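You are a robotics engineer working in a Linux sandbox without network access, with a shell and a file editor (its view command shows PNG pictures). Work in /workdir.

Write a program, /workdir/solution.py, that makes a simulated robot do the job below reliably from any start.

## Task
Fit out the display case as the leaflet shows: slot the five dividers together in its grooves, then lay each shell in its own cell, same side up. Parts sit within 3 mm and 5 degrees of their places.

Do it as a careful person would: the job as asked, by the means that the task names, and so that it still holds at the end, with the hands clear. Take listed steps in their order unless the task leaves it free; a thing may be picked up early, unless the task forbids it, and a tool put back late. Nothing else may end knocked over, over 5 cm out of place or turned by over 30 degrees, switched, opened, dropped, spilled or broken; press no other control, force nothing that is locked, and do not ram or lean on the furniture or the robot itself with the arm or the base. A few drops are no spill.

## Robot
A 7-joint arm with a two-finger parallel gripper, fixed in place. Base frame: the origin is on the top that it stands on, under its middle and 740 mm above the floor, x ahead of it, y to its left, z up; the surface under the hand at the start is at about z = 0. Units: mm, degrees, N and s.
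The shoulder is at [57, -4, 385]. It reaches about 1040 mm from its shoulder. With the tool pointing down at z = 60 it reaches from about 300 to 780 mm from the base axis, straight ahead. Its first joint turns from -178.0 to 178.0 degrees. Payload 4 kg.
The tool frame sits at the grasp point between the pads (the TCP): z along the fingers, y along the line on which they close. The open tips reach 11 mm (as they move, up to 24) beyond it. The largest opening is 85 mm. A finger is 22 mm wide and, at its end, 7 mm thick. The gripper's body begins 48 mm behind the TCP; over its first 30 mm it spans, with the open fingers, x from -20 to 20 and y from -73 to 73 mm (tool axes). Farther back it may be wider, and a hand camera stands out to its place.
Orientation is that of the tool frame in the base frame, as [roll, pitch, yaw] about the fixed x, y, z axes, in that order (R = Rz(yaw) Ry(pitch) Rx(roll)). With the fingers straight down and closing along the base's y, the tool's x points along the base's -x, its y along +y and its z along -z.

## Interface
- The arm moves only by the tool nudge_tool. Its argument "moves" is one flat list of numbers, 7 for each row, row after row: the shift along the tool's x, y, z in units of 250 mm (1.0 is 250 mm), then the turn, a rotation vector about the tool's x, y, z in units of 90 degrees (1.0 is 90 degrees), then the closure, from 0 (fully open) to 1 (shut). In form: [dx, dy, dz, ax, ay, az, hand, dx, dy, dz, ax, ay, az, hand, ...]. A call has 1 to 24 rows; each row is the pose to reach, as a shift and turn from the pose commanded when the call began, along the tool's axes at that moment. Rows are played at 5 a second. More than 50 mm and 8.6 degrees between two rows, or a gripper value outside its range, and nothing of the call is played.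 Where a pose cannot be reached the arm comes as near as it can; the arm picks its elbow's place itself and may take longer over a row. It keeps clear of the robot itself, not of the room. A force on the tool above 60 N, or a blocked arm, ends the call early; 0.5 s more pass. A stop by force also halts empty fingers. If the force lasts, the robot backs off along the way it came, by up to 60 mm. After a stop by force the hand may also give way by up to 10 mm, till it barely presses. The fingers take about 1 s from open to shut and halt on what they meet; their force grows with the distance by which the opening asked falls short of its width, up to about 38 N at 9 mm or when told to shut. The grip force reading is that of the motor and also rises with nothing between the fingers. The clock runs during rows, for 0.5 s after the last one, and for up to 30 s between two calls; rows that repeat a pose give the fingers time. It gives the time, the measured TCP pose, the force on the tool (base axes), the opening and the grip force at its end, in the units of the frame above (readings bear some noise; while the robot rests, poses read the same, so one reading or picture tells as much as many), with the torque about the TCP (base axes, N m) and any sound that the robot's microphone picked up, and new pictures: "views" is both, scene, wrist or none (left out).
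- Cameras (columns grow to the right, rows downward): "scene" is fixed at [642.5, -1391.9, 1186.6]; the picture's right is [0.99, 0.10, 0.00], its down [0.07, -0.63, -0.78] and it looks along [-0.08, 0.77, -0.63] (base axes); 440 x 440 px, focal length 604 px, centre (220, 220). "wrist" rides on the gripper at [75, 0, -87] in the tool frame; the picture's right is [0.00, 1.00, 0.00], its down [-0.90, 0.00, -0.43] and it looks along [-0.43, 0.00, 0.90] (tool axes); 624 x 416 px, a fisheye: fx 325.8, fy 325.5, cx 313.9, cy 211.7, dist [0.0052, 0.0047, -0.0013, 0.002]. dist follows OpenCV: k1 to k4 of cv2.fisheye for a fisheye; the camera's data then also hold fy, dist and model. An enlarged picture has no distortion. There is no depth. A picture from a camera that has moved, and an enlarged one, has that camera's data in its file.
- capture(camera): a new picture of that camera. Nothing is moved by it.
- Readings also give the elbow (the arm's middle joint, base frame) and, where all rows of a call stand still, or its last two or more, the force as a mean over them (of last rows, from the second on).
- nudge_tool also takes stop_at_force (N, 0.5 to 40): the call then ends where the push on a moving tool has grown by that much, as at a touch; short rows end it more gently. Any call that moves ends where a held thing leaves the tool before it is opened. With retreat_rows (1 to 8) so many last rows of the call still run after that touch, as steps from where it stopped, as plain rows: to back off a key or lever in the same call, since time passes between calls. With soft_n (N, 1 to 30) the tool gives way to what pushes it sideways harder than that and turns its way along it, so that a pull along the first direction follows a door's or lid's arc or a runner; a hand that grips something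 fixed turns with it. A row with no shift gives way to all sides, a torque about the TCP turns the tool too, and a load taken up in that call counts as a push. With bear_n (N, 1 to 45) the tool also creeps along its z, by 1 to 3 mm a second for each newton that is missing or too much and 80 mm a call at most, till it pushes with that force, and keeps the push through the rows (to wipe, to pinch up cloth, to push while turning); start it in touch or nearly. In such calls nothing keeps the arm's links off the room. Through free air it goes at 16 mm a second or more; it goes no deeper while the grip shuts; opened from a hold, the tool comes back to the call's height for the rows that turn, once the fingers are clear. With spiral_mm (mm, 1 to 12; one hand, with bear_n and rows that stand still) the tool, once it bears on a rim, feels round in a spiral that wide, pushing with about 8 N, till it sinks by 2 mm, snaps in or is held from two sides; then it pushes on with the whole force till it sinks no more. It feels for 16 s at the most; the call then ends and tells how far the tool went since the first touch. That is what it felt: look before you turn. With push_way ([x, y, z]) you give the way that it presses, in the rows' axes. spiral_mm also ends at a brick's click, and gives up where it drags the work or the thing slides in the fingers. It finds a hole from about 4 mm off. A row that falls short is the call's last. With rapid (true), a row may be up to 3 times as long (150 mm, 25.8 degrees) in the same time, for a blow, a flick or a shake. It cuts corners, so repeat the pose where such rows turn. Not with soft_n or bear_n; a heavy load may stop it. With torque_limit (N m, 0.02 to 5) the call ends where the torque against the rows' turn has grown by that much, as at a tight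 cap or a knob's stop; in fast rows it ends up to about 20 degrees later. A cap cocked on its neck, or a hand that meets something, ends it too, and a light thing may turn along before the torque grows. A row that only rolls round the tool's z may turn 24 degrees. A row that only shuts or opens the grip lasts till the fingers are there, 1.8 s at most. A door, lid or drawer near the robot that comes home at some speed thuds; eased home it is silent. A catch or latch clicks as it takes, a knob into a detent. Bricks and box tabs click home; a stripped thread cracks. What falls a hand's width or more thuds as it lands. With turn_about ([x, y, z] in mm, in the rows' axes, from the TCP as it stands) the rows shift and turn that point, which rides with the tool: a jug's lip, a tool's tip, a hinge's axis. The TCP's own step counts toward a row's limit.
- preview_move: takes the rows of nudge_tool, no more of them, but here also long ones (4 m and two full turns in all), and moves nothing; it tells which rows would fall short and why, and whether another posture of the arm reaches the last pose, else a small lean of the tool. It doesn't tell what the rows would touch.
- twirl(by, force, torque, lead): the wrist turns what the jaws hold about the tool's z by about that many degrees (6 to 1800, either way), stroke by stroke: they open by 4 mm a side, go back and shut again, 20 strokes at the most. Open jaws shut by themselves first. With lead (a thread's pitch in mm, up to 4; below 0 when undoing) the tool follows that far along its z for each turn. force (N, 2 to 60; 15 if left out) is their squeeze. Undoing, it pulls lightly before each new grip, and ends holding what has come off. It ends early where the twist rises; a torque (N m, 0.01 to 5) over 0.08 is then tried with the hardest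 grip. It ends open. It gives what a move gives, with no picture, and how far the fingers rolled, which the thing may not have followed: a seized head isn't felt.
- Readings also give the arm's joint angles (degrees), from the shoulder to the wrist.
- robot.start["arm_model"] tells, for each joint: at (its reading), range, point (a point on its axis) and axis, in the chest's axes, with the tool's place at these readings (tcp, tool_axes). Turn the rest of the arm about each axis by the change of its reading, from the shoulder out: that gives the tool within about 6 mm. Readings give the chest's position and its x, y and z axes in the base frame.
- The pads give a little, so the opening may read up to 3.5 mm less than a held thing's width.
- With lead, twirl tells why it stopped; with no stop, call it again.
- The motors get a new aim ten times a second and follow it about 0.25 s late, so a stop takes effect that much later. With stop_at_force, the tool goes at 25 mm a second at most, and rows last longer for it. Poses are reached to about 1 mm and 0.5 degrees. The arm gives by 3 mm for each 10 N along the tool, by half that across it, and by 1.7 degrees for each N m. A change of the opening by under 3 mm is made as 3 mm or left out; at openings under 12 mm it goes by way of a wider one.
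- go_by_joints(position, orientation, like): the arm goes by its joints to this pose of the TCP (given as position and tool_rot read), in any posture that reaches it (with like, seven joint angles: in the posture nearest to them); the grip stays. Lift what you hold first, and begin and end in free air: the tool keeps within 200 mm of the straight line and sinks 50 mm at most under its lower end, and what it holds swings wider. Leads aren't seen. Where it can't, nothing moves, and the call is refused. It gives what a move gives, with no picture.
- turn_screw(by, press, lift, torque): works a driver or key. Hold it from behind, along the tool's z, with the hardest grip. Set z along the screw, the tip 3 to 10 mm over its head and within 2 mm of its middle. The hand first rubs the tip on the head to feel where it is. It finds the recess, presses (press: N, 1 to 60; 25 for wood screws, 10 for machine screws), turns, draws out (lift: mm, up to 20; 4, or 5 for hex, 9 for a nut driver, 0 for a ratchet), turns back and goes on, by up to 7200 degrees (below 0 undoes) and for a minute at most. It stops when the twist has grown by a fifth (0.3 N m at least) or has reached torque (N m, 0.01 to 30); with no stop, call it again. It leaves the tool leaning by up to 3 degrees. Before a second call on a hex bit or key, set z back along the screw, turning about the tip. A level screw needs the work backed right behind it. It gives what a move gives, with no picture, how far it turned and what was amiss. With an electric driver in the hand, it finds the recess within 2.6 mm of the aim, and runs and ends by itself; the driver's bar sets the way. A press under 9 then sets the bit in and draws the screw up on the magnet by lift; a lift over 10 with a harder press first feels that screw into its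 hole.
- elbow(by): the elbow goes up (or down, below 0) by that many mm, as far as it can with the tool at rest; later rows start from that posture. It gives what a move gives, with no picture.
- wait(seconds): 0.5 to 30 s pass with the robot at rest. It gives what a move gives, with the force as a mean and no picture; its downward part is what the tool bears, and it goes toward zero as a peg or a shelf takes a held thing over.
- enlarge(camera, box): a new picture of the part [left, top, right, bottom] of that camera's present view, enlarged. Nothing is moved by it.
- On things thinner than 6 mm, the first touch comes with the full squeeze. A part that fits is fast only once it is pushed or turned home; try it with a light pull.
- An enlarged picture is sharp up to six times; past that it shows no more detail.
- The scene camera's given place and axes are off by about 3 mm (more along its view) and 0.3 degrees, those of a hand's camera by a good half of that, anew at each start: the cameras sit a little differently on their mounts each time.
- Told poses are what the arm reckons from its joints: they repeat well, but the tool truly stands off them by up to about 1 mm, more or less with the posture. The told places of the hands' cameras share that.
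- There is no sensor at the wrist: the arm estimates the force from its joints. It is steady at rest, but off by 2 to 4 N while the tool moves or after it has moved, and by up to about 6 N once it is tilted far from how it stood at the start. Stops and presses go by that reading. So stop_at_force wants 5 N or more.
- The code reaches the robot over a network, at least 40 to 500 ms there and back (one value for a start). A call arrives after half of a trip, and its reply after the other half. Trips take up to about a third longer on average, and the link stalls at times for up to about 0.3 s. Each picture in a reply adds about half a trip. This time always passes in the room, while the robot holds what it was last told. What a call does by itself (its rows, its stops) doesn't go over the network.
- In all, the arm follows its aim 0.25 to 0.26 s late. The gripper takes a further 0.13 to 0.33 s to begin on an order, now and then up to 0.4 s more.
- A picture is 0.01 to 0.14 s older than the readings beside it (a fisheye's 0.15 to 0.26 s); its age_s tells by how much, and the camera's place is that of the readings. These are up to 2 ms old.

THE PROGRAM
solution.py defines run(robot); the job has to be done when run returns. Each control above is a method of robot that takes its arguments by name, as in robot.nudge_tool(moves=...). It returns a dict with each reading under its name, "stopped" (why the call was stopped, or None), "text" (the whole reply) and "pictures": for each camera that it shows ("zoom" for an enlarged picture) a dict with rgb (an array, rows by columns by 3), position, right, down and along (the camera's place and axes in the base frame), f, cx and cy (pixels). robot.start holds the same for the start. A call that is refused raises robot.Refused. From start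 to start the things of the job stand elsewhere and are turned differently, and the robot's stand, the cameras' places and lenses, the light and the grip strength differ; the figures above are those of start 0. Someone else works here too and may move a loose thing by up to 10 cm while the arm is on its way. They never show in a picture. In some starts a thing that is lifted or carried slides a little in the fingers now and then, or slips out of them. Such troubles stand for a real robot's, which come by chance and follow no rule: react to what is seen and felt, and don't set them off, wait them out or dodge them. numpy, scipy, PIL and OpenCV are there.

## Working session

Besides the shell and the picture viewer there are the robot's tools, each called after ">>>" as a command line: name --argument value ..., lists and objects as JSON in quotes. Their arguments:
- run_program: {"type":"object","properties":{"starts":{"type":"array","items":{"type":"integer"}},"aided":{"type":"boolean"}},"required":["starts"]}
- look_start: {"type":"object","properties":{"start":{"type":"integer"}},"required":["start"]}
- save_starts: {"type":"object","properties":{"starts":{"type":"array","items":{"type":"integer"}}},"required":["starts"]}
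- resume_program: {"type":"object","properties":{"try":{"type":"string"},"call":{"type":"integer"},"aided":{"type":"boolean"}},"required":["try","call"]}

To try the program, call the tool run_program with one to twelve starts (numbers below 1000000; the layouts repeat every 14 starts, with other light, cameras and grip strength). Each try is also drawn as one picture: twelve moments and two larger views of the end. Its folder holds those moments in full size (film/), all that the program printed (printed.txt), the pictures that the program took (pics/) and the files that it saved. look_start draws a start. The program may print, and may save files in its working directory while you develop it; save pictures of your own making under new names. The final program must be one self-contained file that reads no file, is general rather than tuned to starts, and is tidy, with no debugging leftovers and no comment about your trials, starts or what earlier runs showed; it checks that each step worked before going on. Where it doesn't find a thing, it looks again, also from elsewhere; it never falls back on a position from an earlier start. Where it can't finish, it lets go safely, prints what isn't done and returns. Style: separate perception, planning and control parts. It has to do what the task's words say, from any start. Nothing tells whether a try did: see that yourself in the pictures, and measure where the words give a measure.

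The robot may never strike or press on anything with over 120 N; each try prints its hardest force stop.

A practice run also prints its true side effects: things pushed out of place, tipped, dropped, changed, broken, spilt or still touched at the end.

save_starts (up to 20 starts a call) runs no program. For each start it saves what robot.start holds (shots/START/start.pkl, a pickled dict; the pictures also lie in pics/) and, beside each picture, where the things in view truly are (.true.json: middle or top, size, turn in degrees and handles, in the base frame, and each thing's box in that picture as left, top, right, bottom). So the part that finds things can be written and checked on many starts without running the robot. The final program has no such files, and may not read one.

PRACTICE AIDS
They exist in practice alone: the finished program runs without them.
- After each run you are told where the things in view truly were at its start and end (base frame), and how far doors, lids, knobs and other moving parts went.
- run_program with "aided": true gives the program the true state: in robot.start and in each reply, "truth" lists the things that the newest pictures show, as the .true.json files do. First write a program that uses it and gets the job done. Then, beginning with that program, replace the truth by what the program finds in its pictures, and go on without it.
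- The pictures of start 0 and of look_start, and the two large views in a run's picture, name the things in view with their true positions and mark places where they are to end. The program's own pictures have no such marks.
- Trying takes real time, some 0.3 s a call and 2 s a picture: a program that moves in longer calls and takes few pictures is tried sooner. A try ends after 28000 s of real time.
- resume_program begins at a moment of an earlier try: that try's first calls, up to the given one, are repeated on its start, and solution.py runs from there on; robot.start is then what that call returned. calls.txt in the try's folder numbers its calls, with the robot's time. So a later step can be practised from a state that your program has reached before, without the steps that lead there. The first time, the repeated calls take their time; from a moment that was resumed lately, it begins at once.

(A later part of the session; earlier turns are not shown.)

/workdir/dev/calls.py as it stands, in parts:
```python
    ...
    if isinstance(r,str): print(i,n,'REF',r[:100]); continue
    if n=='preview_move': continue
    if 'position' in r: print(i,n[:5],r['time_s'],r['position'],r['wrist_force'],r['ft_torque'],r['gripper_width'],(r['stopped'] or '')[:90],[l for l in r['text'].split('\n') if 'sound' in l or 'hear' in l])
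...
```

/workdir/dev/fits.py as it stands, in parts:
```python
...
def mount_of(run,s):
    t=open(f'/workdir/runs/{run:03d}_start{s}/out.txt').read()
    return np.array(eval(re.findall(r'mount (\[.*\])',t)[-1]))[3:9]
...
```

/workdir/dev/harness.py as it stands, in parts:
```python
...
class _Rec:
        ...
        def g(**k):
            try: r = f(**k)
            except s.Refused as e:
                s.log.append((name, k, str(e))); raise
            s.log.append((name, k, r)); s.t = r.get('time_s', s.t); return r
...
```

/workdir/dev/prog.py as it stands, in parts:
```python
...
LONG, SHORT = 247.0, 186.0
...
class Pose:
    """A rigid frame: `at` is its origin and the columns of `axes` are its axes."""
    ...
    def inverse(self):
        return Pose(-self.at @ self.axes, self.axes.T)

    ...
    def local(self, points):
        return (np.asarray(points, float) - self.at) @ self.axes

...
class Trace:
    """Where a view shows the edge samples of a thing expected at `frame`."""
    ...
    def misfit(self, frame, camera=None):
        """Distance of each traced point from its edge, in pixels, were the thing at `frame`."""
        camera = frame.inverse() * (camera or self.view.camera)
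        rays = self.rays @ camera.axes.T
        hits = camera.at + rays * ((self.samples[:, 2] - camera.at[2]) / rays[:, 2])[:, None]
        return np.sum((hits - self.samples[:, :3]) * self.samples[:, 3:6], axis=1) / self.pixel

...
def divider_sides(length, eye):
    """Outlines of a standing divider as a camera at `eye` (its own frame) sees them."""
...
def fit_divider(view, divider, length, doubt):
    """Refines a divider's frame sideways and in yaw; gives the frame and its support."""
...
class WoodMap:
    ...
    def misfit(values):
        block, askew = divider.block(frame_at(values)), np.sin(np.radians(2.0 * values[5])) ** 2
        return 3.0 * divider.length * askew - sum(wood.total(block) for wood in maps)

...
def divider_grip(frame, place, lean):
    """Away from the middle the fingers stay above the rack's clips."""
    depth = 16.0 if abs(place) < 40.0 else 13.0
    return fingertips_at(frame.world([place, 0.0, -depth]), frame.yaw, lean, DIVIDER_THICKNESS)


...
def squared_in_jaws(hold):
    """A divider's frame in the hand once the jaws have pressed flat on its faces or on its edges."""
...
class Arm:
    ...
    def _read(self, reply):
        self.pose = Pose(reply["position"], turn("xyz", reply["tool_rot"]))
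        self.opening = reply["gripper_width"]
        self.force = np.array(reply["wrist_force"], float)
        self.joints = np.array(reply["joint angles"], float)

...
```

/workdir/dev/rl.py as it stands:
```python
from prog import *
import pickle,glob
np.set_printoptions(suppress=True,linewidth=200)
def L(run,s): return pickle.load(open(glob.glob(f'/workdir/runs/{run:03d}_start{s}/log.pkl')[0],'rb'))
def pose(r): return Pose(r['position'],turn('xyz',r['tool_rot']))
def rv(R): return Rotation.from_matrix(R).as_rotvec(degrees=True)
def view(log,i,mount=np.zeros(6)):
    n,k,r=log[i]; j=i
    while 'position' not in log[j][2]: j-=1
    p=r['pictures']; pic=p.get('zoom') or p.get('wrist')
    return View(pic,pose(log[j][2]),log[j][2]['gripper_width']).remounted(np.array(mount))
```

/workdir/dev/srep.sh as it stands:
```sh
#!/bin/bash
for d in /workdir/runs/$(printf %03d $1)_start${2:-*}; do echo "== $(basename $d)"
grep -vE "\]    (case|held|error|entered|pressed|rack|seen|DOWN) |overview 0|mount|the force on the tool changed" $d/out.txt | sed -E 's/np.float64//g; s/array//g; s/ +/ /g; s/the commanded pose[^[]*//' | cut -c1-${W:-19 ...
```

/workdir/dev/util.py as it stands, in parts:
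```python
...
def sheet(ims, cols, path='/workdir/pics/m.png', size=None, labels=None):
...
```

>>> run_program --starts '[401,402,403,404,405,406,407,408,409,410,411,412]'

```text
start 401: the program ran to its end; ended at 963 s after 602 calls; force stops 0; side effects: none; picture: runs/024_start401/film.png
truly, at the start (base frame, mm): display case middle [466.0, -72.0, 20.0], turned -47.0 degrees; long divider middle [199.0, 164.0, 19.0], turned -44.0 degrees; long divider middle [254.0, 222.0, 19.0], turned -44.0 degrees; short divider middle [171.0, 135.0, 19.0], turned -44.0 degrees; short divider middle [226.0, 193.0, 19.0], turned -44.0 degrees; short divider middle [281.0, 251.0, 19.0], turned -44.0 degrees; scallop shell middle [697.0, -236.0, 16.0], turned 29.0 degrees; cockle shell middle [655.0, -369.0, 19.0], turned 44.0 degrees; mussel shell middle [696.0, -147.0, 16.0], turned 53.0 degrees; clam shell middle [654.0, -280.0, 16.0], turned 68.0 degrees; whelk shell middle [786.0, -238.0, 18.0], turned 27.0 degrees; snail shell middle [564.0, -279.0, 19.0], turned 20.0 degrees; turret shell middle [699.0, -325.0, 16.0], turned 55.0 degrees; periwinkle shell middle [741.0, -193.0, 18.0], turned 40.0 degrees; urchin shell middle [608.0, -235.0, 18.0], turned 31.0 degrees; tiger cowrie shell middle [743.0, -282.0, 18.0], turned 66.0 degrees
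truly, at the end (base frame, mm): display case middle [466.0, -71.0, 20.0], turned -47.0 degrees; long divider middle [456.0, -81.0, 19.0], turned -47.0 degrees; long divider middle [501.0, -40.0, 19.0], turned -47.0 degrees; short divider middle [520.0, -105.0, 19.0], turned 43.0 degrees; short divider middle [478.0, -60.0, 19.0], turned 43.0 degrees; short divider middle [437.0, -15.0, 19.0], turned 43.0 degrees; scallop shell middle [460.0, 48.0, 16.0], turned 12.0 degrees; cockle shell middle [501.0, 3.0, 19.0], turned 13.0 degrees; mussel shell middle [543.0, -42.0, 16.0], turned 15.0 degrees; clam shell middle [585.0, -86.0, 16.0], turned 12.0 degrees; whelk shell middle [415.0, 6.0, 18.0], turned 11.0 degrees; snail shell middle [459.0, -39.0, 19.0], turned 12.0 degrees; turret shell middle [498.0, -82.0, 16.0], turned 12.0 degrees; periwinkle shell middle [540.0, -127.0, 18.0], turned 13.0 degrees; urchin shell middle [372.0, -35.0, 18.0], turned 12.0 degrees; tiger cowrie shell middle [412.0, -79.0, 18.0], turned 12.0 degrees
[601 958s] SHELL teal turban [-0.  1.] -0.2
[602 963s] done

start 402: the program ran to its end; ended at 1969 s after 883 calls; force stops 0; side effects: none; picture: runs/024_start402/film.png
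truly, at the start (base frame, mm): display case middle [478.0, -77.0, 20.0], turned -41.0 degrees; long divider middle [217.0, 135.0, 19.0], turned -47.0 degrees; long divider middle [276.0, 190.0, 19.0], turned -47.0 degrees; short divider middle [188.0, 108.0, 19.0], turned -47.0 degrees; short divider middle [246.0, 163.0, 19.0], turned -47.0 degrees; short divider middle [305.0, 217.0, 19.0], turned -47.0 degrees; scallop shell middle [697.0, -236.0, 16.0], turned 29.0 degrees; cockle shell middle [655.0, -369.0, 19.0], turned 44.0 degrees; mussel shell middle [696.0, -147.0, 16.0], turned 53.0 degrees; clam shell middle [654.0, -280.0, 16.0], turned 68.0 degrees; whelk shell middle [786.0, -238.0, 18.0], turned 27.0 degrees; snail shell middle [564.0, -279.0, 19.0], turned 20.0 degrees; turret shell middle [699.0, -325.0, 16.0], turned 55.0 degrees; periwinkle shell middle [741.0, -193.0, 18.0], turned 40.0 degrees; urchin shell middle [608.0, -235.0, 18.0], turned 31.0 degrees; tiger cowrie shell middle [743.0, -282.0, 18.0], turned 66.0 degrees
truly, at the end (base frame, mm): display case middle [478.0, -77.0, 20.0], turned -41.0 degrees; long divider middle [468.0, -89.0, 19.0], turned -41.0 degrees; long divider middle [508.0, -42.0, 19.0], turned -41.0 degrees; short divider middle [534.0, -106.0, 19.0], turned 49.0 degrees; short divider middle [488.0, -66.0, 19.0], turned 49.0 degrees; short divider middle [442.0, -25.0, 19.0], turned 49.0 degrees; scallop shell middle [459.0, 40.0, 16.0], turned 18.0 degrees; cockle shell middle [506.0, 0.0, 19.0], turned 19.0 degrees; mussel shell middle [552.0, -40.0, 16.0], turned 17.0 degrees; clam shell middle [598.0, -80.0, 16.0], turned 18.0 degrees; whelk shell middle [420.0, -6.0, 18.0], turned 18.0 degrees;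 snail shell middle [466.0, -47.0, 19.0], turned 19.0 degrees; turret shell middle [512.0, -86.0, 16.0], turned 19.0 degrees; periwinkle shell middle [558.0, -126.0, 18.0], turned 21.0 degrees; urchin shell middle [379.0, -51.0, 18.0], turned 18.0 degrees; tiger cowrie shell middle [426.0, -92.0, 18.0], turned 19.0 degrees
[882 1965s] SHELL teal turban [0.9 1.3] -0.3
[883 1969s] not done: pink conch

start 403: the program ran to its end; ended at 924 s after 671 calls; force stops 0; side effects: none; picture: runs/024_start403/film.png
truly, at the start (base frame, mm): display case middle [467.0, -87.0, 20.0], turned -42.0 degrees; long divider middle [213.0, 154.0, 19.0], turned -40.0 degrees; long divider middle [264.0, 215.0, 19.0], turned -40.0 degrees; short divider middle [188.0, 123.0, 19.0], turned -40.0 degrees; short divider middle [239.0, 184.0, 19.0], turned -40.0 degrees; short divider middle [290.0, 246.0, 19.0], turned -40.0 degrees; scallop shell middle [697.0, -236.0, 16.0], turned 29.0 degrees; cockle shell middle [655.0, -369.0, 19.0], turned 44.0 degrees; mussel shell middle [696.0, -147.0, 16.0], turned 53.0 degrees; clam shell middle [654.0, -280.0, 16.0], turned 68.0 degrees; whelk shell middle [786.0, -238.0, 18.0], turned 27.0 degrees; snail shell middle [564.0, -279.0, 19.0], turned 20.0 degrees; turret shell middle [699.0, -325.0, 16.0], turned 55.0 degrees; periwinkle shell middle [741.0, -193.0, 18.0], turned 40.0 degrees; urchin shell middle [608.0, -235.0, 18.0], turned 31.0 degrees; tiger cowrie shell middle [743.0, -282.0, 18.0], turned 66.0 degrees
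truly, at the end (base frame, mm): display case middle [467.0, -87.0, 20.0], turned -42.0 degrees; long divider middle [457.0, -97.0, 19.0], turned -42.0 degrees; long divider middle [498.0, -53.0, 19.0], turned -42.0 degrees; short divider middle [523.0, -116.0, 19.0], turned 48.0 degrees; short divider middle [478.0, -75.0, 19.0], turned 48.0 degrees; short divider middle [432.0, -34.0, 19.0], turned 48.0 degrees; scallop shell middle [451.0, 31.0, 16.0], turned 17.0 degrees; cockle shell middle [495.0, -9.0, 19.0], turned 18.0 degrees; mussel shell middle [541.0, -51.0, 16.0], turned 18.0 degrees; clam shell middle [587.0, -90.0, 16.0], turned 17.0 degrees; whelk shell middle [410.0, -14.0, 18.0], turned 17.0 degrees; snail shell middle [456.0, -56.0, 19.0], turned 18.0 degrees; turret shell middle [500.0, -96.0, 16.0], turned 18.0 degrees; periwinkle shell middle [546.0, -136.0, 18.0], turned 18.0 degrees; urchin shell middle [369.0, -59.0, 18.0], turned 17.0 degrees; tiger cowrie shell middle [413.0, -101.0, 18.0], turned 16.0 degrees
[670 920s] SHELL teal turban [0.3 0.9] -0.3
[671 924s] done

start 404: the program ran to its end; ended at 541 s after 446 calls; force stops 0; side effects: none; picture: runs/024_start404/film.png
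truly, at the start (base frame, mm): display case middle [472.0, -81.0, 20.0], turned -44.0 degrees; long divider middle [228.0, 103.0, 19.0], turned -48.0 degrees; long divider middle [288.0, 157.0, 19.0], turned -48.0 degrees; short divider middle [198.0, 77.0, 19.0], turned -48.0 degrees; short divider middle [258.0, 130.0, 19.0], turned -48.0 degrees; short divider middle [317.0, 184.0, 19.0], turned -48.0 degrees; scallop shell middle [697.0, -236.0, 16.0], turned 29.0 degrees; cockle shell middle [655.0, -369.0, 19.0], turned 44.0 degrees; mussel shell middle [696.0, -147.0, 16.0], turned 53.0 degrees; clam shell middle [654.0, -280.0, 16.0], turned 68.0 degrees; whelk shell middle [786.0, -238.0, 18.0], turned 27.0 degrees; snail shell middle [564.0, -279.0, 19.0], turned 20.0 degrees; turret shell middle [699.0, -325.0, 16.0], turned 55.0 degrees; periwinkle shell middle [741.0, -193.0, 18.0], turned 40.0 degrees; urchin shell middle [608.0, -235.0, 18.0], turned 31.0 degrees; tiger cowrie shell middle [743.0, -282.0, 18.0], turned 66.0 degrees
truly, at the end (base frame, mm): display case middle [472.0, -81.0, 20.0], turned -44.0 degrees; long divider middle [461.0, -92.0, 19.0], turned -44.0 degrees; long divider middle [504.0, -48.0, 19.0], turned -44.0 degrees; short divider middle [199.0, 75.0, 19.0], turned -48.0 degrees; short divider middle [482.0, -70.0, 19.0], turned 46.0 degrees; short divider middle [438.0, -27.0, 19.0], turned 46.0 degrees; scallop shell middle [697.0, -236.0, 16.0], turned 29.0 degrees; cockle shell middle [655.0, -369.0, 19.0], turned 44.0 degrees; mussel shell middle [696.0, -147.0, 16.0], turned 53.0 degrees; clam shell middle [654.0, -280.0, 16.0], turned 68.0 degrees; whelk shell middle [786.0, -238.0, 18.0], turned 27.0 degrees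; snail shell middle [564.0, -279.0, 19.0], turned 20.0 degrees; turret shell middle [699.0, -325.0, 16.0], turned 55.0 degrees; periwinkle shell middle [741.0, -193.0, 18.0], turned 40.0 degrees; urchin shell middle [608.0, -235.0, 18.0], turned 31.0 degrees; tiger cowrie shell middle [743.0, -282.0, 18.0], turned 66.0 degrees
[445 538s] right short divider: no place to look from is in reach
[446 541s] not done: right short divider, red scallop, white cockle, blue mussel, yellow clam, orange whelk, violet snail, cream turret, black periwinkle, green urchin, tiger cowrie, pink conch, teal turban

start 405: the program ran to its end; ended at 1005 s after 742 calls; force stops 0; side effects: none; picture: runs/024_start405/film.png
truly, at the start (base frame, mm): display case middle [370.0, 280.0, 20.0], turned -2.0 degrees; long divider middle [75.0, 256.0, 19.0], turned -1.0 degrees; long divider middle [77.0, 336.0, 19.0], turned -1.0 degrees; short divider middle [74.0, 216.0, 19.0], turned -1.0 degrees; short divider middle [76.0, 296.0, 19.0], turned -1.0 degrees; short divider middle [78.0, 376.0, 19.0], turned -1.0 degrees; scallop shell middle [660.0, 325.0, 16.0], turned 74.0 degrees; cockle shell middle [724.0, 202.0, 19.0], turned 89.0 degrees; mussel shell middle [596.0, 388.0, 16.0], turned 98.0 degrees; clam shell middle [660.0, 264.0, 16.0], turned 113.0 degrees; whelk shell middle [724.0, 387.0, 18.0], turned 72.0 degrees; snail shell middle [596.0, 202.0, 19.0], turned 65.0 degrees; turret shell middle [724.0, 264.0, 16.0], turned 100.0 degrees; periwinkle shell middle [660.0, 388.0, 18.0], turned 85.0 degrees; urchin shell middle [596.0, 264.0, 18.0], turned 76.0 degrees; tiger cowrie shell middle [724.0, 326.0, 18.0], turned 111.0 degrees
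truly, at the end (base frame, mm): display case middle [370.0, 280.0, 20.0], turned -2.0 degrees; long divider middle [370.0, 265.0, 19.0], turned -2.0 degrees; long divider middle [372.0, 326.0, 19.0], turned -2.0 degrees; short divider middle [432.0, 293.0, 19.0], turned 88.0 degrees; short divider middle [371.0, 295.0, 19.0], turned 88.0 degrees; short divider middle [310.0, 298.0, 19.0], turned 88.0 degrees; scallop shell middle [282.0, 359.0, 16.0], turned 57.0 degrees; cockle shell middle [343.0, 357.0, 19.0], turned 58.0 degrees; mussel shell middle [404.0, 355.0, 16.0], turned 60.0 degrees; clam shell middle [465.0, 353.0, 16.0], turned 58.0 degrees; whelk shell middle [280.0, 299.0, 18.0], turned 57.0 degrees; snail shell middle [341.0, 297.0, 19.0], turned 60.0 degrees; turret shell middle [401.0, 293.0, 16.0], turned 58.0 degrees; periwinkle shell middle [462.0, 293.0, 18.0], turned 59.0 degrees; urchin shell middle [278.0, 238.0, 18.0], turned 58.0 degrees; tiger cowrie shell middle [338.0, 235.0, 18.0], turned 57.0 degrees
[741 1002s] SHELL teal turban [1.1 0.8] 0.2
[742 1005s] done

start 406: the program ran to its end; ended at 1046 s after 587 calls; force stops 0; side effects: none; picture: runs/024_start406/film.png
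truly, at the start (base frame, mm): display case middle [472.0, -66.0, 20.0], turned -46.0 degrees; long divider middle [195.0, 161.0, 19.0], turned -42.0 degrees; long divider middle [249.0, 221.0, 19.0], turned -42.0 degrees; short divider middle [168.0, 131.0, 19.0], turned -42.0 degrees; short divider middle [222.0, 191.0, 19.0], turned -42.0 degrees; short divider middle [275.0, 250.0, 19.0], turned -42.0 degrees; scallop shell middle [697.0, -236.0, 16.0], turned 29.0 degrees; cockle shell middle [655.0, -369.0, 19.0], turned 44.0 degrees; mussel shell middle [696.0, -147.0, 16.0], turned 53.0 degrees; clam shell middle [654.0, -280.0, 16.0], turned 68.0 degrees; whelk shell middle [786.0, -238.0, 18.0], turned 27.0 degrees; snail shell middle [564.0, -279.0, 19.0], turned 20.0 degrees; turret shell middle [699.0, -325.0, 16.0], turned 55.0 degrees; periwinkle shell middle [741.0, -193.0, 18.0], turned 40.0 degrees; urchin shell middle [608.0, -235.0, 18.0], turned 31.0 degrees; tiger cowrie shell middle [743.0, -282.0, 18.0], turned 66.0 degrees
truly, at the end (base frame, mm): display case middle [472.0, -66.0, 20.0], turned -46.0 degrees; long divider middle [462.0, -76.0, 19.0], turned -46.0 degrees; long divider middle [506.0, -34.0, 19.0], turned -46.0 degrees; short divider middle [526.0, -99.0, 19.0], turned 44.0 degrees; short divider middle [483.0, -55.0, 19.0], turned 44.0 degrees; short divider middle [441.0, -11.0, 19.0], turned 44.0 degrees; scallop shell middle [463.0, 53.0, 16.0], turned 13.0 degrees; cockle shell middle [506.0, 9.0, 19.0], turned 15.0 degrees; mussel shell middle [548.0, -35.0, 16.0], turned 16.0 degrees; clam shell middle [591.0, -80.0, 16.0], turned 13.0 degrees; whelk shell middle [421.0, 10.0, 18.0], turned 13.0 degrees; snail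 shell middle [463.0, -34.0, 19.0], turned 14.0 degrees; turret shell middle [505.0, -77.0, 16.0], turned 14.0 degrees; periwinkle shell middle [548.0, -121.0, 18.0], turned 15.0 degrees; urchin shell middle [377.0, -32.0, 18.0], turned 16.0 degrees; tiger cowrie shell middle [418.0, -75.0, 18.0], turned 12.0 degrees
[586 1041s] SHELL teal turban [0.4 0.8] -0.3
[587 1046s] done

start 407: the program ran to its end; ended at 965 s after 678 calls; force stops 0; side effects: none; picture: runs/024_start407/film.png
truly, at the start (base frame, mm): display case middle [465.0, -75.0, 20.0], turned -41.0 degrees; long divider middle [213.0, 135.0, 19.0], turned -23.0 degrees; long divider middle [244.0, 208.0, 19.0], turned -23.0 degrees; short divider middle [198.0, 98.0, 19.0], turned -23.0 degrees; short divider middle [229.0, 171.0, 19.0], turned -23.0 degrees; short divider middle [260.0, 245.0, 19.0], turned -23.0 degrees; scallop shell middle [697.0, -236.0, 16.0], turned 29.0 degrees; cockle shell middle [655.0, -369.0, 19.0], turned 44.0 degrees; mussel shell middle [696.0, -147.0, 16.0], turned 53.0 degrees; clam shell middle [654.0, -280.0, 16.0], turned 68.0 degrees; whelk shell middle [786.0, -238.0, 18.0], turned 27.0 degrees; snail shell middle [564.0, -279.0, 19.0], turned 20.0 degrees; turret shell middle [699.0, -325.0, 16.0], turned 55.0 degrees; periwinkle shell middle [741.0, -193.0, 18.0], turned 40.0 degrees; urchin shell middle [608.0, -235.0, 18.0], turned 31.0 degrees; tiger cowrie shell middle [743.0, -282.0, 18.0], turned 66.0 degrees
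truly, at the end (base frame, mm): display case middle [465.0, -75.0, 20.0], turned -41.0 degrees; long divider middle [456.0, -87.0, 19.0], turned -41.0 degrees; long divider middle [495.0, -41.0, 19.0], turned -41.0 degrees; short divider middle [522.0, -104.0, 19.0], turned 49.0 degrees; short divider middle [476.0, -64.0, 19.0], turned 49.0 degrees; short divider middle [429.0, -24.0, 19.0], turned 49.0 degrees; scallop shell middle [447.0, 42.0, 16.0], turned 17.0 degrees; cockle shell middle [492.0, 2.0, 19.0], turned 19.0 degrees; mussel shell middle [537.0, -37.0, 16.0], turned 19.0 degrees; clam shell middle [585.0, -77.0, 16.0], turned 18.0 degrees; whelk shell middle [406.0, -4.0, 18.0], turned 18.0 degrees; snail shell middle [453.0, -45.0, 19.0], turned 18.0 degrees; turret shell middle [497.0, -84.0, 16.0], turned 19.0 degrees; periwinkle shell middle [545.0, -124.0, 18.0], turned 19.0 degrees; urchin shell middle [367.0, -50.0, 18.0], turned 18.0 degrees; tiger cowrie shell middle [411.0, -91.0, 18.0], turned 19.0 degrees
[677 961s] SHELL teal turban [0.8 0.9] -0.5
[678 965s] done

start 408: the program ran to its end; ended at 1112 s after 793 calls; force stops 0; side effects: none; picture: runs/024_start408/film.png
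truly, at the start (base frame, mm): display case middle [373.0, 286.0, 20.0], turned -2.0 degrees; long divider middle [73.0, 258.0, 19.0], turned 1.0 degrees; long divider middle [72.0, 338.0, 19.0], turned 1.0 degrees; short divider middle [74.0, 218.0, 19.0], turned 1.0 degrees; short divider middle [72.0, 298.0, 19.0], turned 1.0 degrees; short divider middle [71.0, 378.0, 19.0], turned 1.0 degrees; scallop shell middle [660.0, 325.0, 16.0], turned 74.0 degrees; cockle shell middle [724.0, 202.0, 19.0], turned 89.0 degrees; mussel shell middle [596.0, 388.0, 16.0], turned 98.0 degrees; clam shell middle [660.0, 264.0, 16.0], turned 113.0 degrees; whelk shell middle [724.0, 387.0, 18.0], turned 72.0 degrees; snail shell middle [596.0, 202.0, 19.0], turned 65.0 degrees; turret shell middle [724.0, 264.0, 16.0], turned 100.0 degrees; periwinkle shell middle [660.0, 388.0, 18.0], turned 85.0 degrees; urchin shell middle [596.0, 264.0, 18.0], turned 76.0 degrees; tiger cowrie shell middle [724.0, 326.0, 18.0], turned 111.0 degrees
truly, at the end (base frame, mm): display case middle [373.0, 286.0, 20.0], turned -2.0 degrees; long divider middle [373.0, 271.0, 19.0], turned -2.0 degrees; long divider middle [375.0, 332.0, 19.0], turned -2.0 degrees; short divider middle [435.0, 299.0, 19.0], turned 88.0 degrees; short divider middle [374.0, 301.0, 19.0], turned 88.0 degrees; short divider middle [313.0, 304.0, 19.0], turned 88.0 degrees; scallop shell middle [285.0, 366.0, 16.0], turned 57.0 degrees; cockle shell middle [345.0, 363.0, 19.0], turned 58.0 degrees; mussel shell middle [407.0, 361.0, 16.0], turned 58.0 degrees; clam shell middle [468.0, 358.0, 16.0], turned 57.0 degrees; whelk shell middle [282.0, 304.0, 18.0], turned 58.0 degrees; snail shell middle [344.0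, 303.0, 19.0], turned 57.0 degrees; turret shell middle [404.0, 301.0, 16.0], turned 57.0 degrees; periwinkle shell middle [465.0, 297.0, 18.0], turned 58.0 degrees; urchin shell middle [280.0, 244.0, 18.0], turned 56.0 degrees; tiger cowrie shell middle [341.0, 241.0, 18.0], turned 57.0 degrees
[792 1108s] SHELL teal turban [-0.4  0.6] 0.3
[793 1112s] done

start 409: the program ran to its end; ended at 1001 s after 576 calls; force stops 0; side effects: none; picture: runs/024_start409/film.png
truly, at the start (base frame, mm): display case middle [465.0, -59.0, 20.0], turned -45.0 degrees; long divider middle [211.0, 160.0, 19.0], turned -47.0 degrees; long divider middle [270.0, 215.0, 19.0], turned -47.0 degrees; short divider middle [182.0, 133.0, 19.0], turned -47.0 degrees; short divider middle [241.0, 187.0, 19.0], turned -47.0 degrees; short divider middle [299.0, 242.0, 19.0], turned -47.0 degrees; scallop shell middle [697.0, -236.0, 16.0], turned 29.0 degrees; cockle shell middle [655.0, -369.0, 19.0], turned 44.0 degrees; mussel shell middle [696.0, -147.0, 16.0], turned 53.0 degrees; clam shell middle [654.0, -280.0, 16.0], turned 68.0 degrees; whelk shell middle [786.0, -238.0, 18.0], turned 27.0 degrees; snail shell middle [564.0, -279.0, 19.0], turned 20.0 degrees; turret shell middle [699.0, -325.0, 16.0], turned 55.0 degrees; periwinkle shell middle [741.0, -193.0, 18.0], turned 40.0 degrees; urchin shell middle [608.0, -235.0, 18.0], turned 31.0 degrees; tiger cowrie shell middle [743.0, -282.0, 18.0], turned 66.0 degrees
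truly, at the end (base frame, mm): display case middle [465.0, -59.0, 20.0], turned -45.0 degrees; long divider middle [455.0, -69.0, 19.0], turned -45.0 degrees; long divider middle [498.0, -27.0, 19.0], turned -45.0 degrees; short divider middle [520.0, -91.0, 19.0], turned 45.0 degrees; short divider middle [477.0, -48.0, 19.0], turned 45.0 degrees; short divider middle [434.0, -4.0, 19.0], turned 45.0 degrees; scallop shell middle [455.0, 60.0, 16.0], turned 14.0 degrees; cockle shell middle [499.0, 16.0, 19.0], turned 15.0 degrees; mussel shell middle [541.0, -27.0, 16.0], turned 16.0 degrees; clam shell middle [584.0, -71.0, 16.0], turned 14.0 degrees; whelk shell middle [412.0, 17.0, 18.0], turned 13.0 degrees; snail shell middle [455.0, -27.0, 19.0], turned 14.0 degrees; turret shell middle [498.0, -70.0, 16.0], turned 15.0 degrees; periwinkle shell middle [541.0, -113.0, 18.0], turned 15.0 degrees; urchin shell middle [369.0, -26.0, 18.0], turned 17.0 degrees; tiger cowrie shell middle [412.0, -70.0, 18.0], turned 13.0 degrees
[575 996s] SHELL teal turban [0.1 1.3] -0.1
[576 1000s] done

start 410: the program ran to its end; ended at 1177 s after 688 calls; force stops 0; side effects: none; picture: runs/024_start410/film.png
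truly, at the start (base frame, mm): display case middle [465.0, -82.0, 20.0], turned -48.0 degrees; long divider middle [219.0, 114.0, 19.0], turned -45.0 degrees; long divider middle [275.0, 170.0, 19.0], turned -45.0 degrees; short divider middle [190.0, 86.0, 19.0], turned -45.0 degrees; short divider middle [247.0, 142.0, 19.0], turned -45.0 degrees; short divider middle [303.0, 199.0, 19.0], turned -45.0 degrees; scallop shell middle [697.0, -236.0, 16.0], turned 29.0 degrees; cockle shell middle [655.0, -369.0, 19.0], turned 44.0 degrees; mussel shell middle [696.0, -147.0, 16.0], turned 53.0 degrees; clam shell middle [654.0, -280.0, 16.0], turned 68.0 degrees; whelk shell middle [786.0, -238.0, 18.0], turned 27.0 degrees; snail shell middle [564.0, -279.0, 19.0], turned 20.0 degrees; turret shell middle [699.0, -325.0, 16.0], turned 55.0 degrees; periwinkle shell middle [741.0, -193.0, 18.0], turned 40.0 degrees; urchin shell middle [608.0, -235.0, 18.0], turned 31.0 degrees; tiger cowrie shell middle [743.0, -282.0, 18.0], turned 66.0 degrees
truly, at the end (base frame, mm): display case middle [465.0, -82.0, 20.0], turned -48.0 degrees; long divider middle [454.0, -92.0, 19.0], turned -48.0 degrees; long divider middle [499.0, -52.0, 19.0], turned -48.0 degrees; short divider middle [518.0, -117.0, 19.0], turned 42.0 degrees; short divider middle [477.0, -72.0, 19.0], turned 42.0 degrees; short divider middle [436.0, -27.0, 19.0], turned 42.0 degrees; scallop shell middle [459.0, 37.0, 16.0], turned 11.0 degrees; cockle shell middle [501.0, -9.0, 19.0], turned 12.0 degrees; mussel shell middle [543.0, -54.0, 16.0], turned 12.0 degrees; clam shell middle [584.0, -99.0, 16.0], turned 11.0 degrees; whelk shell middle [415.0, -5.0, 18.0], turned 11.0 degrees;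 snail shell middle [456.0, -50.0, 19.0], turned 12.0 degrees; turret shell middle [497.0, -95.0, 16.0], turned 12.0 degrees; periwinkle shell middle [538.0, -140.0, 18.0], turned 13.0 degrees; urchin shell middle [370.0, -45.0, 18.0], turned 13.0 degrees; tiger cowrie shell middle [410.0, -90.0, 18.0], turned 12.0 degrees
[687 1172s] SHELL teal turban [0.8 1. ] 0.1
[688 1177s] done

start 411: the program ran to its end; ended at 975 s after 583 calls; force stops 0; side effects: none; picture: runs/024_start411/film.png
truly, at the start (base frame, mm): display case middle [455.0, -71.0, 20.0], turned -48.0 degrees; long divider middle [218.0, 140.0, 19.0], turned -48.0 degrees; long divider middle [278.0, 193.0, 19.0], turned -48.0 degrees; short divider middle [189.0, 113.0, 19.0], turned -48.0 degrees; short divider middle [248.0, 166.0, 19.0], turned -48.0 degrees; short divider middle [308.0, 220.0, 19.0], turned -48.0 degrees; scallop shell middle [697.0, -236.0, 16.0], turned 29.0 degrees; cockle shell middle [655.0, -369.0, 19.0], turned 44.0 degrees; mussel shell middle [696.0, -147.0, 16.0], turned 53.0 degrees; clam shell middle [654.0, -280.0, 16.0], turned 68.0 degrees; whelk shell middle [786.0, -238.0, 18.0], turned 27.0 degrees; snail shell middle [564.0, -279.0, 19.0], turned 20.0 degrees; turret shell middle [699.0, -325.0, 16.0], turned 55.0 degrees; periwinkle shell middle [741.0, -193.0, 18.0], turned 40.0 degrees; urchin shell middle [608.0, -235.0, 18.0], turned 31.0 degrees; tiger cowrie shell middle [743.0, -282.0, 18.0], turned 66.0 degrees
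truly, at the end (base frame, mm): display case middle [455.0, -71.0, 20.0], turned -48.0 degrees; long divider middle [443.0, -81.0, 19.0], turned -48.0 degrees; long divider middle [489.0, -40.0, 19.0], turned -48.0 degrees; short divider middle [329.0, -184.0, 11.0], turned -48.0 degrees; short divider middle [466.0, -61.0, 19.0], turned 42.0 degrees; short divider middle [425.0, -15.0, 19.0], turned 42.0 degrees; scallop shell middle [697.0, -236.0, 16.0], turned 29.0 degrees; cockle shell middle [655.0, -369.0, 19.0], turned 44.0 degrees; mussel shell middle [696.0, -147.0, 16.0], turned 53.0 degrees; clam shell middle [654.0, -280.0, 16.0], turned 68.0 degrees; whelk shell middle [786.0, -238.0, 18.0], turned 27.0 degrees; snail shell middle [564.0, -279.0, 19.0], turned 20.0 degrees; turret shell middle [699.0, -325.0, 16.0], turned 55.0 degrees; periwinkle shell middle [741.0, -193.0, 18.0], turned 40.0 degrees; urchin shell middle [608.0, -235.0, 18.0], turned 31.0 degrees; tiger cowrie shell middle [743.0, -282.0, 18.0], turned 66.0 degrees
[580 969s]    rested [ 0.4 -0.   2. ] [ 0.8 -1.1  0.1]
[583 975s] not done: right short divider, red scallop, white cockle, blue mussel, yellow clam, orange whelk, violet snail, cream turret, black periwinkle, green urchin, tiger cowrie, pink conch, teal turban

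start 412: the program ran to its end; ended at 432 s after 402 calls; force stops 0; side effects: none; picture: runs/024_start412/film.png
truly, at the start (base frame, mm): display case middle [376.0, 269.0, 20.0], turned 7.0 degrees; long divider middle [30.0, 261.0, 19.0], turned 2.0 degrees; long divider middle [27.0, 341.0, 19.0], turned 2.0 degrees; short divider middle [32.0, 221.0, 19.0], turned 2.0 degrees; short divider middle [28.0, 301.0, 19.0], turned 2.0 degrees; short divider middle [25.0, 381.0, 19.0], turned 2.0 degrees; scallop shell middle [660.0, 325.0, 16.0], turned 74.0 degrees; cockle shell middle [724.0, 202.0, 19.0], turned 89.0 degrees; mussel shell middle [596.0, 388.0, 16.0], turned 98.0 degrees; clam shell middle [660.0, 264.0, 16.0], turned 113.0 degrees; whelk shell middle [724.0, 387.0, 18.0], turned 72.0 degrees; snail shell middle [596.0, 202.0, 19.0], turned 65.0 degrees; turret shell middle [724.0, 264.0, 16.0], turned 100.0 degrees; periwinkle shell middle [660.0, 388.0, 18.0], turned 85.0 degrees; urchin shell middle [596.0, 264.0, 18.0], turned 76.0 degrees; tiger cowrie shell middle [724.0, 326.0, 18.0], turned 111.0 degrees
truly, at the end (base frame, mm): display case middle [376.0, 269.0, 20.0], turned 7.0 degrees; long divider middle [378.0, 254.0, 19.0], turned 7.0 degrees; long divider middle [370.0, 315.0, 19.0], turned 7.0 degrees; short divider middle [32.0, 221.0, 19.0], turned 2.0 degrees; short divider middle [374.0, 284.0, 19.0], turned 97.0 degrees; short divider middle [314.0, 277.0, 28.0], turned 97.0 degrees; scallop shell middle [660.0, 325.0, 16.0], turned 74.0 degrees; cockle shell middle [724.0, 202.0, 19.0], turned 89.0 degrees; mussel shell middle [596.0, 388.0, 16.0], turned 98.0 degrees; clam shell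 middle [660.0, 264.0, 16.0], turned 113.0 degrees; whelk shell middle [724.0, 387.0, 18.0], turned 72.0 degrees; snail shell middle [596.0, 202.0, 19.0], turned 65.0 degrees; turret shell middle [724.0, 264.0, 16.0], turned 100.0 degrees; periwinkle shell middle [660.0, 388.0, 18.0], turned 85.0 degrees; urchin shell middle [596.0, 264.0, 18.0], turned 76.0 degrees; tiger cowrie shell middle [724.0, 326.0, 18.0], turned 111.0 degrees
[401 425s] right short divider: it is out of reach
[402 432s] not done: right short divider, red scallop, white cockle, blue mussel, yellow clam, orange whelk, violet snail, cream turret, black periwinkle, green urchin, tiger cowrie, pink conch, teal turban
```

```bash
cd /workdir/dev; for s in 404 412; do N=22 W=170 ./srep.sh 24 $s | tail -n +1 | cut -c1-170; done
```

```text
== 024_start404
[5 14s] parked [-19.4 21. -4.1 97.2 1.8 61.8 59.6]
[21 40s] DIVIDER back long divider (-35.0, 15.0) [0. 0. 0.]
[48 72s] seated 1.0 [0. 0.23 0.17]
[53 77s] DIVIDER front long divider (0.0, 30.0) [10. 0. 0.]
[69 98s] rested [ 0. -0.2 0.3] [-1. 0.7 -0.5]
[76 107s] DIVIDER front long divider (-35.0, 15.0) [0. 0. 0.]
[99 134s] seated 1.0 [0. 0.84 0.02]
[104 138s] DIVIDER left short divider (-5.0, 12.0) [0. 0. 0.]
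[137 185s] seated 1.0 [0. 0.29 0.34]
[140 197s] parked [-17.6 18.8 -4.6 100.7 1.8 60.8 58.1]
[144 203s] DIVIDER middle short divider (-5.0, 20.0) [0. 0. 0.]
[156 225s] middle short divider: it has shifted in the fingers
[161 242s] parked [-19.1 18.9 -6.6 100.6 2.5 60.9 57.5]
[168 254s] rested [-0. 0.3 2.7] [ 1.4 -0.6 0.5]
[175 262s] DIVIDER middle short divider (-5.0, 12.0) [0. 0. 0.]
[204 303s] seated 0.97 [0. 0.11 0.27]
[207 314s] parked [-18. 18.5 -4.9 101.1 1.6 60.4 58.3]
[211 321s] DIVIDER right short divider (60.0, 25.0) [20. 0. 0.]
[219 331s] STOP stopped in row 4: the held thing left the tool; [245. 24.4 72.3] [245.2 24.4 72.3] [-29.4 50.5 -19.1 137.2 4.3 15. 142. ]
[219 331s] right short divider: the arm stopped on its way
[230 346s] bar [198. 77. 58.] (([200., 73., 15.]), -48)
[235 346s] right short divider: no place to look from is in reach
== 024_start412
[20 35s] DIVIDER back long divider (-35.0, 15.0) [0. 0. 0.]
[44 71s] seated 1.0 [0. 0.7 0.09]
[55 77s] DIVIDER front long divider (70.0, 30.0) [0. 0. 0.]
[71 104s] rested [0. 0.3 5.4] [-2.2 -0.3 4. ]
[78 114s] DIVIDER front long divider (-35.0, 15.0) [0. 0. 0.]
[104 150s] seated 1.0 [0. 0.44 0.08]
[109 156s] DIVIDER left short divider (-5.0, 12.0) [0. 0. 0.]
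[142 212s] seated 1.0 [0. 0.22 0.25]
[145 224s] parked [ 35.2 18.2 -2.9 101.4 1.2 60.6 58.6]
[149 231s] DIVIDER middle short divider (-5.0, 12.0) [0. 0. 0.]
[175 276s] seated 1.0 [0. 0.56 0.03]
[178 289s] parked [ 36.3 18.1 -1.4 101.6 0.7 60.4 59.5]
[191 295s] right short divider: it is out of reach
[402 432s] not done: right short divider, red scallop, white cockle, blue mussel, yellow clam, orange whelk, violet snail, cream turret, black periwinkle, green urchin, t
```

```bash
cd /workdir/dev; N=70 W=150 ./srep.sh 24 411 | tail -n +10 | cut -c1-150 | head -42; cat calls.py; python3 - <<'E'
from rl import *
log=L(24,412)
for i in range(179,192):
    n,k,r=log[i]
    if n=='preview_move': print(i,r['text'][:260].replace('\n',' ') if isinstance(r,dict) else r[:200])
print(log[178][2]['joint angles'],log[181][2].get('joint angles'))
E
```

```text
[135 181s] left short divider: it has shifted in the fingers
[140 198s] parked [-17.1 16.2 -5. 104.4 1.6 59.5 53.5]
[147 209s] rested [ 0.5 -0.4 2.6] [ 1.3 -0.9 0. ]
[154 216s] DIVIDER left short divider (-5.0, 12.0) [0. 0. 0.]
[166 237s] left short divider: it has shifted in the fingers
[171 254s] parked [-17.4 16.3 -5.4 104.4 1.8 59.5 53.3]
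[178 265s] rested [ 0.3 -0.5 0. ] [ 0.1 -0.6 -0.9]
[185 274s] DIVIDER left short divider (-5.0, 12.0) [0. 0. 0.]
[197 294s] left short divider: it has shifted in the fingers
[202 311s] parked [-17.1 16.2 -5.1 104.5 1.8 59.4 53. ]
[209 322s] rested [-0.1 0. 0.2] [1.1 0. 0. ]
[216 330s] DIVIDER left short divider (-5.0, 12.0) [0. 0. 0.]
[228 350s] left short divider: it has shifted in the fingers
[233 367s] parked [-17.1 16.1 -4.7 104.6 1.3 59.2 53.7]
[240 378s] rested [ 0.4 -0.2 1.7] [ 0.6 -0.4 -0.2]
[247 386s] DIVIDER left short divider (-5.0, 12.0) [0. 0. 0.]
[259 406s] left short divider: it has shifted in the fingers
[264 423s] parked [-17.7 16.1 -5.7 104.4 1.9 59.5 53.1]
[271 434s] rested [ 0.1 0.1 -0.5] [ 1.9 -1.3 0.8]
[278 442s] DIVIDER left short divider (-5.0, 12.0) [0. 0. 0.]
[302 476s] seated 0.98 [0. 0.2 0.3]
[305 488s] parked [-18.4 16.4 -7. 104.2 2.6 59.8 52.3]
[309 494s] DIVIDER middle short divider (-5.0, 20.0) [0. 0. 0.]
[340 537s] seated 1.0 [0. 0.3 0.15]
[343 549s] parked [-17.4 16.2 -5.4 104.4 1.8 59.3 53.2]
[347 555s] DIVIDER right short divider (70.0, 30.0) [30. 0. 0.]
[363 576s] rested [-0.5 0.5 0.3] [ 1.7 -1.5 1.5]
[370 584s] DIVIDER right short divider (-5.0, 12.0) [0. 0. 0.]
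[382 604s] right short divider: it has shifted in the fingers
[387 620s] parked [-19.6 16.2 -8.2 104.5 2.7 59.3 52. ]
[394 632s] rested [ 0.2 -0.1 -0.3] [ 0.6 -1.5 0.2]
[401 640s] DIVIDER right short divider (-5.0, 12.0) [0. 0. 0.]
[413 662s] right short divider: it has shifted in the fingers
[418 678s] parked [-19.6 16.3 -8.1 104.6 2.7 59.1 52.4]
[425 689s] rested [ 0.5 -0.2 2.8] [ 1.6 -0.9 1.6]
[432 698s] DIVIDER right short divider (-5.0, 12.0) [0. 0. 0.]
[444 719s] right short divider: it has shifted in the fingers
[449 735s] parked [-20.5 16.4 -9.1 104.3 2.7 59.6 52.1]
[456 746s] rested [ 0.1 -0.3 -0.3] [ 1.7 -1. -0.2]
[463 754s] DIVIDER right short divider (-5.0, 12.0) [0. 0. 0.]
[475 774s] right short divider: it has shifted in the fingers
[480 790s] parked [-19.1 16.4 -7.3 104.4 2.1 59.3 52.8]
from rl import *
import sys
log=L(int(sys.argv[1]),int(sys.argv[2]))
for i in range(int(sys.argv[3]),int(sys.argv[4])+1):
    n,k,r=log[i]
    if isinstance(r,str): print(i,n,'REF',r[:100]); continue
    if n=='preview_move': continue
    if 'position' in r: print(i,n[:5],r['time_s'],r['position'],r['wrist_force'],r['ft_torque'],r['gripper_width'],(r['stopped'] or '')[:90],[l for l in r['text'].split('\n') if 'sound' in l or 'hear' in l])
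    else: print(i,n)
182 would fall short: row 11, 12 (row 11: the arm would meet the robot's body; short by 41.0 mm and 0.0 degrees; no clear posture reaches the last pose from here)
183 would fall short: row 10, 11 (row 10: the arm would meet the robot's body; short by 39.0 mm and 0.0 degrees; no clear posture reaches the last pose from here)
184 would fall short: row 10, 11 (row 10: the arm would meet the robot's body; short by 33.0 mm and 0.0 degrees; no clear posture reaches the last pose from here)
185 would fall short: row 10, 11 (row 10: the arm would meet the robot's body; short by 32.0 mm and 0.0 degrees; no clear posture reaches the last pose from here; it does with the tool turned by [-19.0, 20.0, 11.0] degrees about the base axes)
186 would fall short: row 9, 10 (row 9: the arm would meet the robot's body; short by 15.0 mm and 0.0 degrees; another posture of the arm reaches the last pose)
187 would fall short: row 9, 10 (row 9: the arm would meet the robot's body; short by 15.0 mm and 0.0 degrees; another posture of the arm reaches the last pose)
188 would fall short: row 11, 12 (row 11: the arm would meet the robot's body; short by 39.0 mm and 0.0 degrees; no clear posture reaches the last pose from here)
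189 would fall short: row 11, 12 (row 11: the arm would meet the robot's body; short by 40.0 mm and 0.0 degrees; no clear posture reaches the last pose from here)
190 would fall short: row 11, 12 (row 11: the arm would meet the robot's body; short by 40.0 mm and 0.0 degrees; no clear posture reaches the last pose from here)
191 would fall short: row 10, 11 (row 10: the arm would meet the robot's body; short by 37.0 mm and 0.0 degrees; no clear posture reaches the last pose from here)
[36.3, 18.1, -1.4, 101.6, 0.7, 60.4, 59.5] [28.0, 35.0, -9.2, 115.5, 10.1, 30.4, 138.1]
```

```bash
cd /workdir/dev; grep -hE "\]    held" ../runs/024_start411/out.txt | sed -n '6,24p' | cut -c1-70 | paste - - ; grep -hB1 "shifted in" ../runs/024_start4{01,02,03,04,05,06,07,08,09,10,12}/out.txt | grep held | cut -c1-70; python3 - <<'E'
from fits import *
log=L(24,411); M=mount_of(24,411)
ims=[view(log,i,M).rgb for i in (135,166)]
sheet(ims,2)
E
```

```text
[98 134s]    held [-0.    0.34  0.  ] 0.86 -0.030230320990085602	[104 140s]    held [0.   0.06 0.  ] 0.92 0.09495488554239273
[106 142s]    held [0.   0.01 0.  ] 0.92 -0.032593924552202225	[111 147s]    held [0.   0.24 0.  ] 0.89 -0.2369981687515974
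[114 149s]    held [ 0.   -0.22  0.  ] 1.0 0.25875995121896267	[135 181s]    held [-0.    0.45  0.  ] 0.65 -0.3258010447025299
[166 237s]    held [-0.    0.75 -0.  ] 0.62 -0.4536636583507061	[197 294s]    held [-0.    0.72  0.  ] 0.59 -0.8241719603538513
[228 350s]    held [0.   0.41 0.  ] 0.62 -0.3755294233560562	[259 406s]    held [0.   0.76 0.  ] 0.68 -0.4050028845667839
[290 462s]    held [0.   0.41 0.  ] 0.85 0.07649242132902145	[295 468s]    held [0.   0.07 0.  ] 0.91 0.17500753700733185
[298 470s]    held [0.   0.22 0.  ] 1.0 -0.3326353058218956	[321 517s]    held [0.   0.76 0.  ] 0.81 -0.436612144112587
[324 519s]    held [ 0.   -0.37  0.  ] 0.97 0.09047023206949234	[326 521s]    held [0.   0.12 0.  ] 0.94 0.04451291263103485
[333 529s]    held [-0.   -0.28  0.  ] 0.92 0.2067568227648735	[336 532s]    held [0.   0.37 0.  ] 0.94 -0.08264416456222534
[382 604s]    held [0.   0.43 0.  ] 0.62 0.27147893607616425	
[156 225s]    held [-0.    0.25 -0.  ] 0.69 -0.5207569506019354
```

View /workdir/pics/m.png

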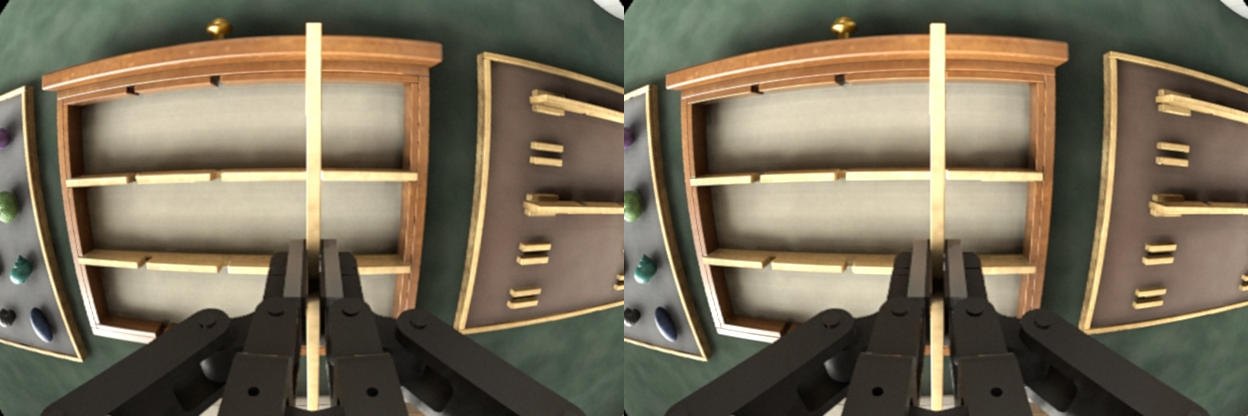

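```bash
cd /workdir/dev; cat > t_held.py <<'E'
from fits import *
import prog,glob,sys
from multiprocessing import Pool
def helds(run,s):
    log=L(run,s); M=mount_of(run,s); out=[]
    for l in open(f'/workdir/runs/{run:03d}_start{s}/out.txt'):
        m=re.match(r'\[(\d+) \d+s\] +(.*)',l)
        if not m: continue
        i,t=int(m[1]),m[2]
        if t.startswith('DIVIDER'): ln=LONG if 'long' in t else SHORT; g=eval(re.search(r'\(.*?\)',t)[0]); first=True
        if t.startswith('held'):
            v=view(log,i,M); hold=squared_in_jaws(divider_grip(Pose([0,0,0]),*g).inverse()); out.append((i,ln,v,v.hand*hold,first)); first=False
    return out
def one(s):
    R=[]
    for i,ln,v,f,first in helds(24,s):
        r=[]
        for c in ((-1,-.3,1),(0,0,0)):
            prog.LEAVING_LIGHT_WOOD=c; g,sup=fit_divider(v,f,ln,0.5); e=f.inverse()*g; r+=[sup,e.at[1],np.radians(e.yaw)*ln/2]
        R.append([s,i,first,ln,*r])
    return R
if __name__=='__main__':
    with Pool(2) as p: R=np.array(sum(p.map(one,range(401,413)),[]),float)
    for first in (1,0):
        r=R[R[:,2]==first]; print(first,len(r),'sup',np.percentile(r[:,4],[0,2,10,50]).round(2),np.percentile(r[:,7],[0,2,10,50]).round(2),'diff',np.percentile(abs(r[:,5]-r[:,8]),[50,90,100]).round(2),np.percentile(abs(r[:,6]-r[:,9]),[50,90,100]).round(2))
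    for s in range(401,413):
        r=R[(R[:,0]==s)]; print(s,r[:,5].mean().round(2),r[:,8].mean().round(2),r[:,5].std().round(2),r[:,8].std().round(2),r[:,6].std().round(2),r[:,9].std().round(2),end=' | ')
    i,ln,v,f,_=[h for h in helds(24,411) if h[0]==166][0]; prog.LEAVING_LIGHT_WOOD=(-1,-.3,1); g,_=fit_divider(v,f,ln,.5)
    tr=Trace(v,g,divider_sides(ln,g.local(v.camera.at)),1.0); print(); print(tr.found.astype(int)); print(tr.misfit(g).round(1))
E
python3 t_held.py
```

```text
1 71 sup [0.5  0.56 0.62 0.94] [0.79 0.82 0.88 0.97] diff [0.1  0.28 0.41] [0.11 0.27 0.51]
0 156 sup [0.83 0.85 0.91 1.  ] [0.85 0.88 0.94 1.  ] diff [0.07 0.22 0.3 ] [0.09 0.23 0.53]
401 -0.01 0.02 0.25 0.13 0.14 0.09 | 402 0.09 0.07 0.2 0.19 0.07 0.07 | 403 -0.05 -0.11 0.18 0.15 0.09 0.06 | 404 0.29 0.17 0.2 0.17 0.23 0.11 | 405 0.13 0.05 0.09 0.13 0.1 0.09 | 406 0.16 0.08 0.09 0.16 0.07 0.1 | 407 0.2 0.14 0.14 0.17 0.2 0.07 | 408 0.21 0.12 0.14 0.24 0.08 0.18 | 409 0.25 0.23 0.13 0.13 0.09 0.06 | 410 0.31 0.2 0.15 0.14 0.18 0.17 | 411 0.51 0.4 0.17 0.2 0.13 0.18 | 412 0.4 0.35 0.14 0.14 0.06 0.07 | 
[1 0 0 0 1 1 1 1 1 1 1 1 1 1 1 1 1 1 0 0 0 1 1 1 1 1 1 1 1 1 1 1 1 1]
[ 2.  -2.5  2.3 -2.  -1.6 -1.6 -1.3 -0.2  0.2 -1.2 -1.3 -1.1 -0.9 -0.7  0.1  2.7 -0.3 -0.5 -0.3 -0.5 -0.4 -0.4 -0.3  0.3 -0.1 -0.7 -1.1 -1.1]
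```

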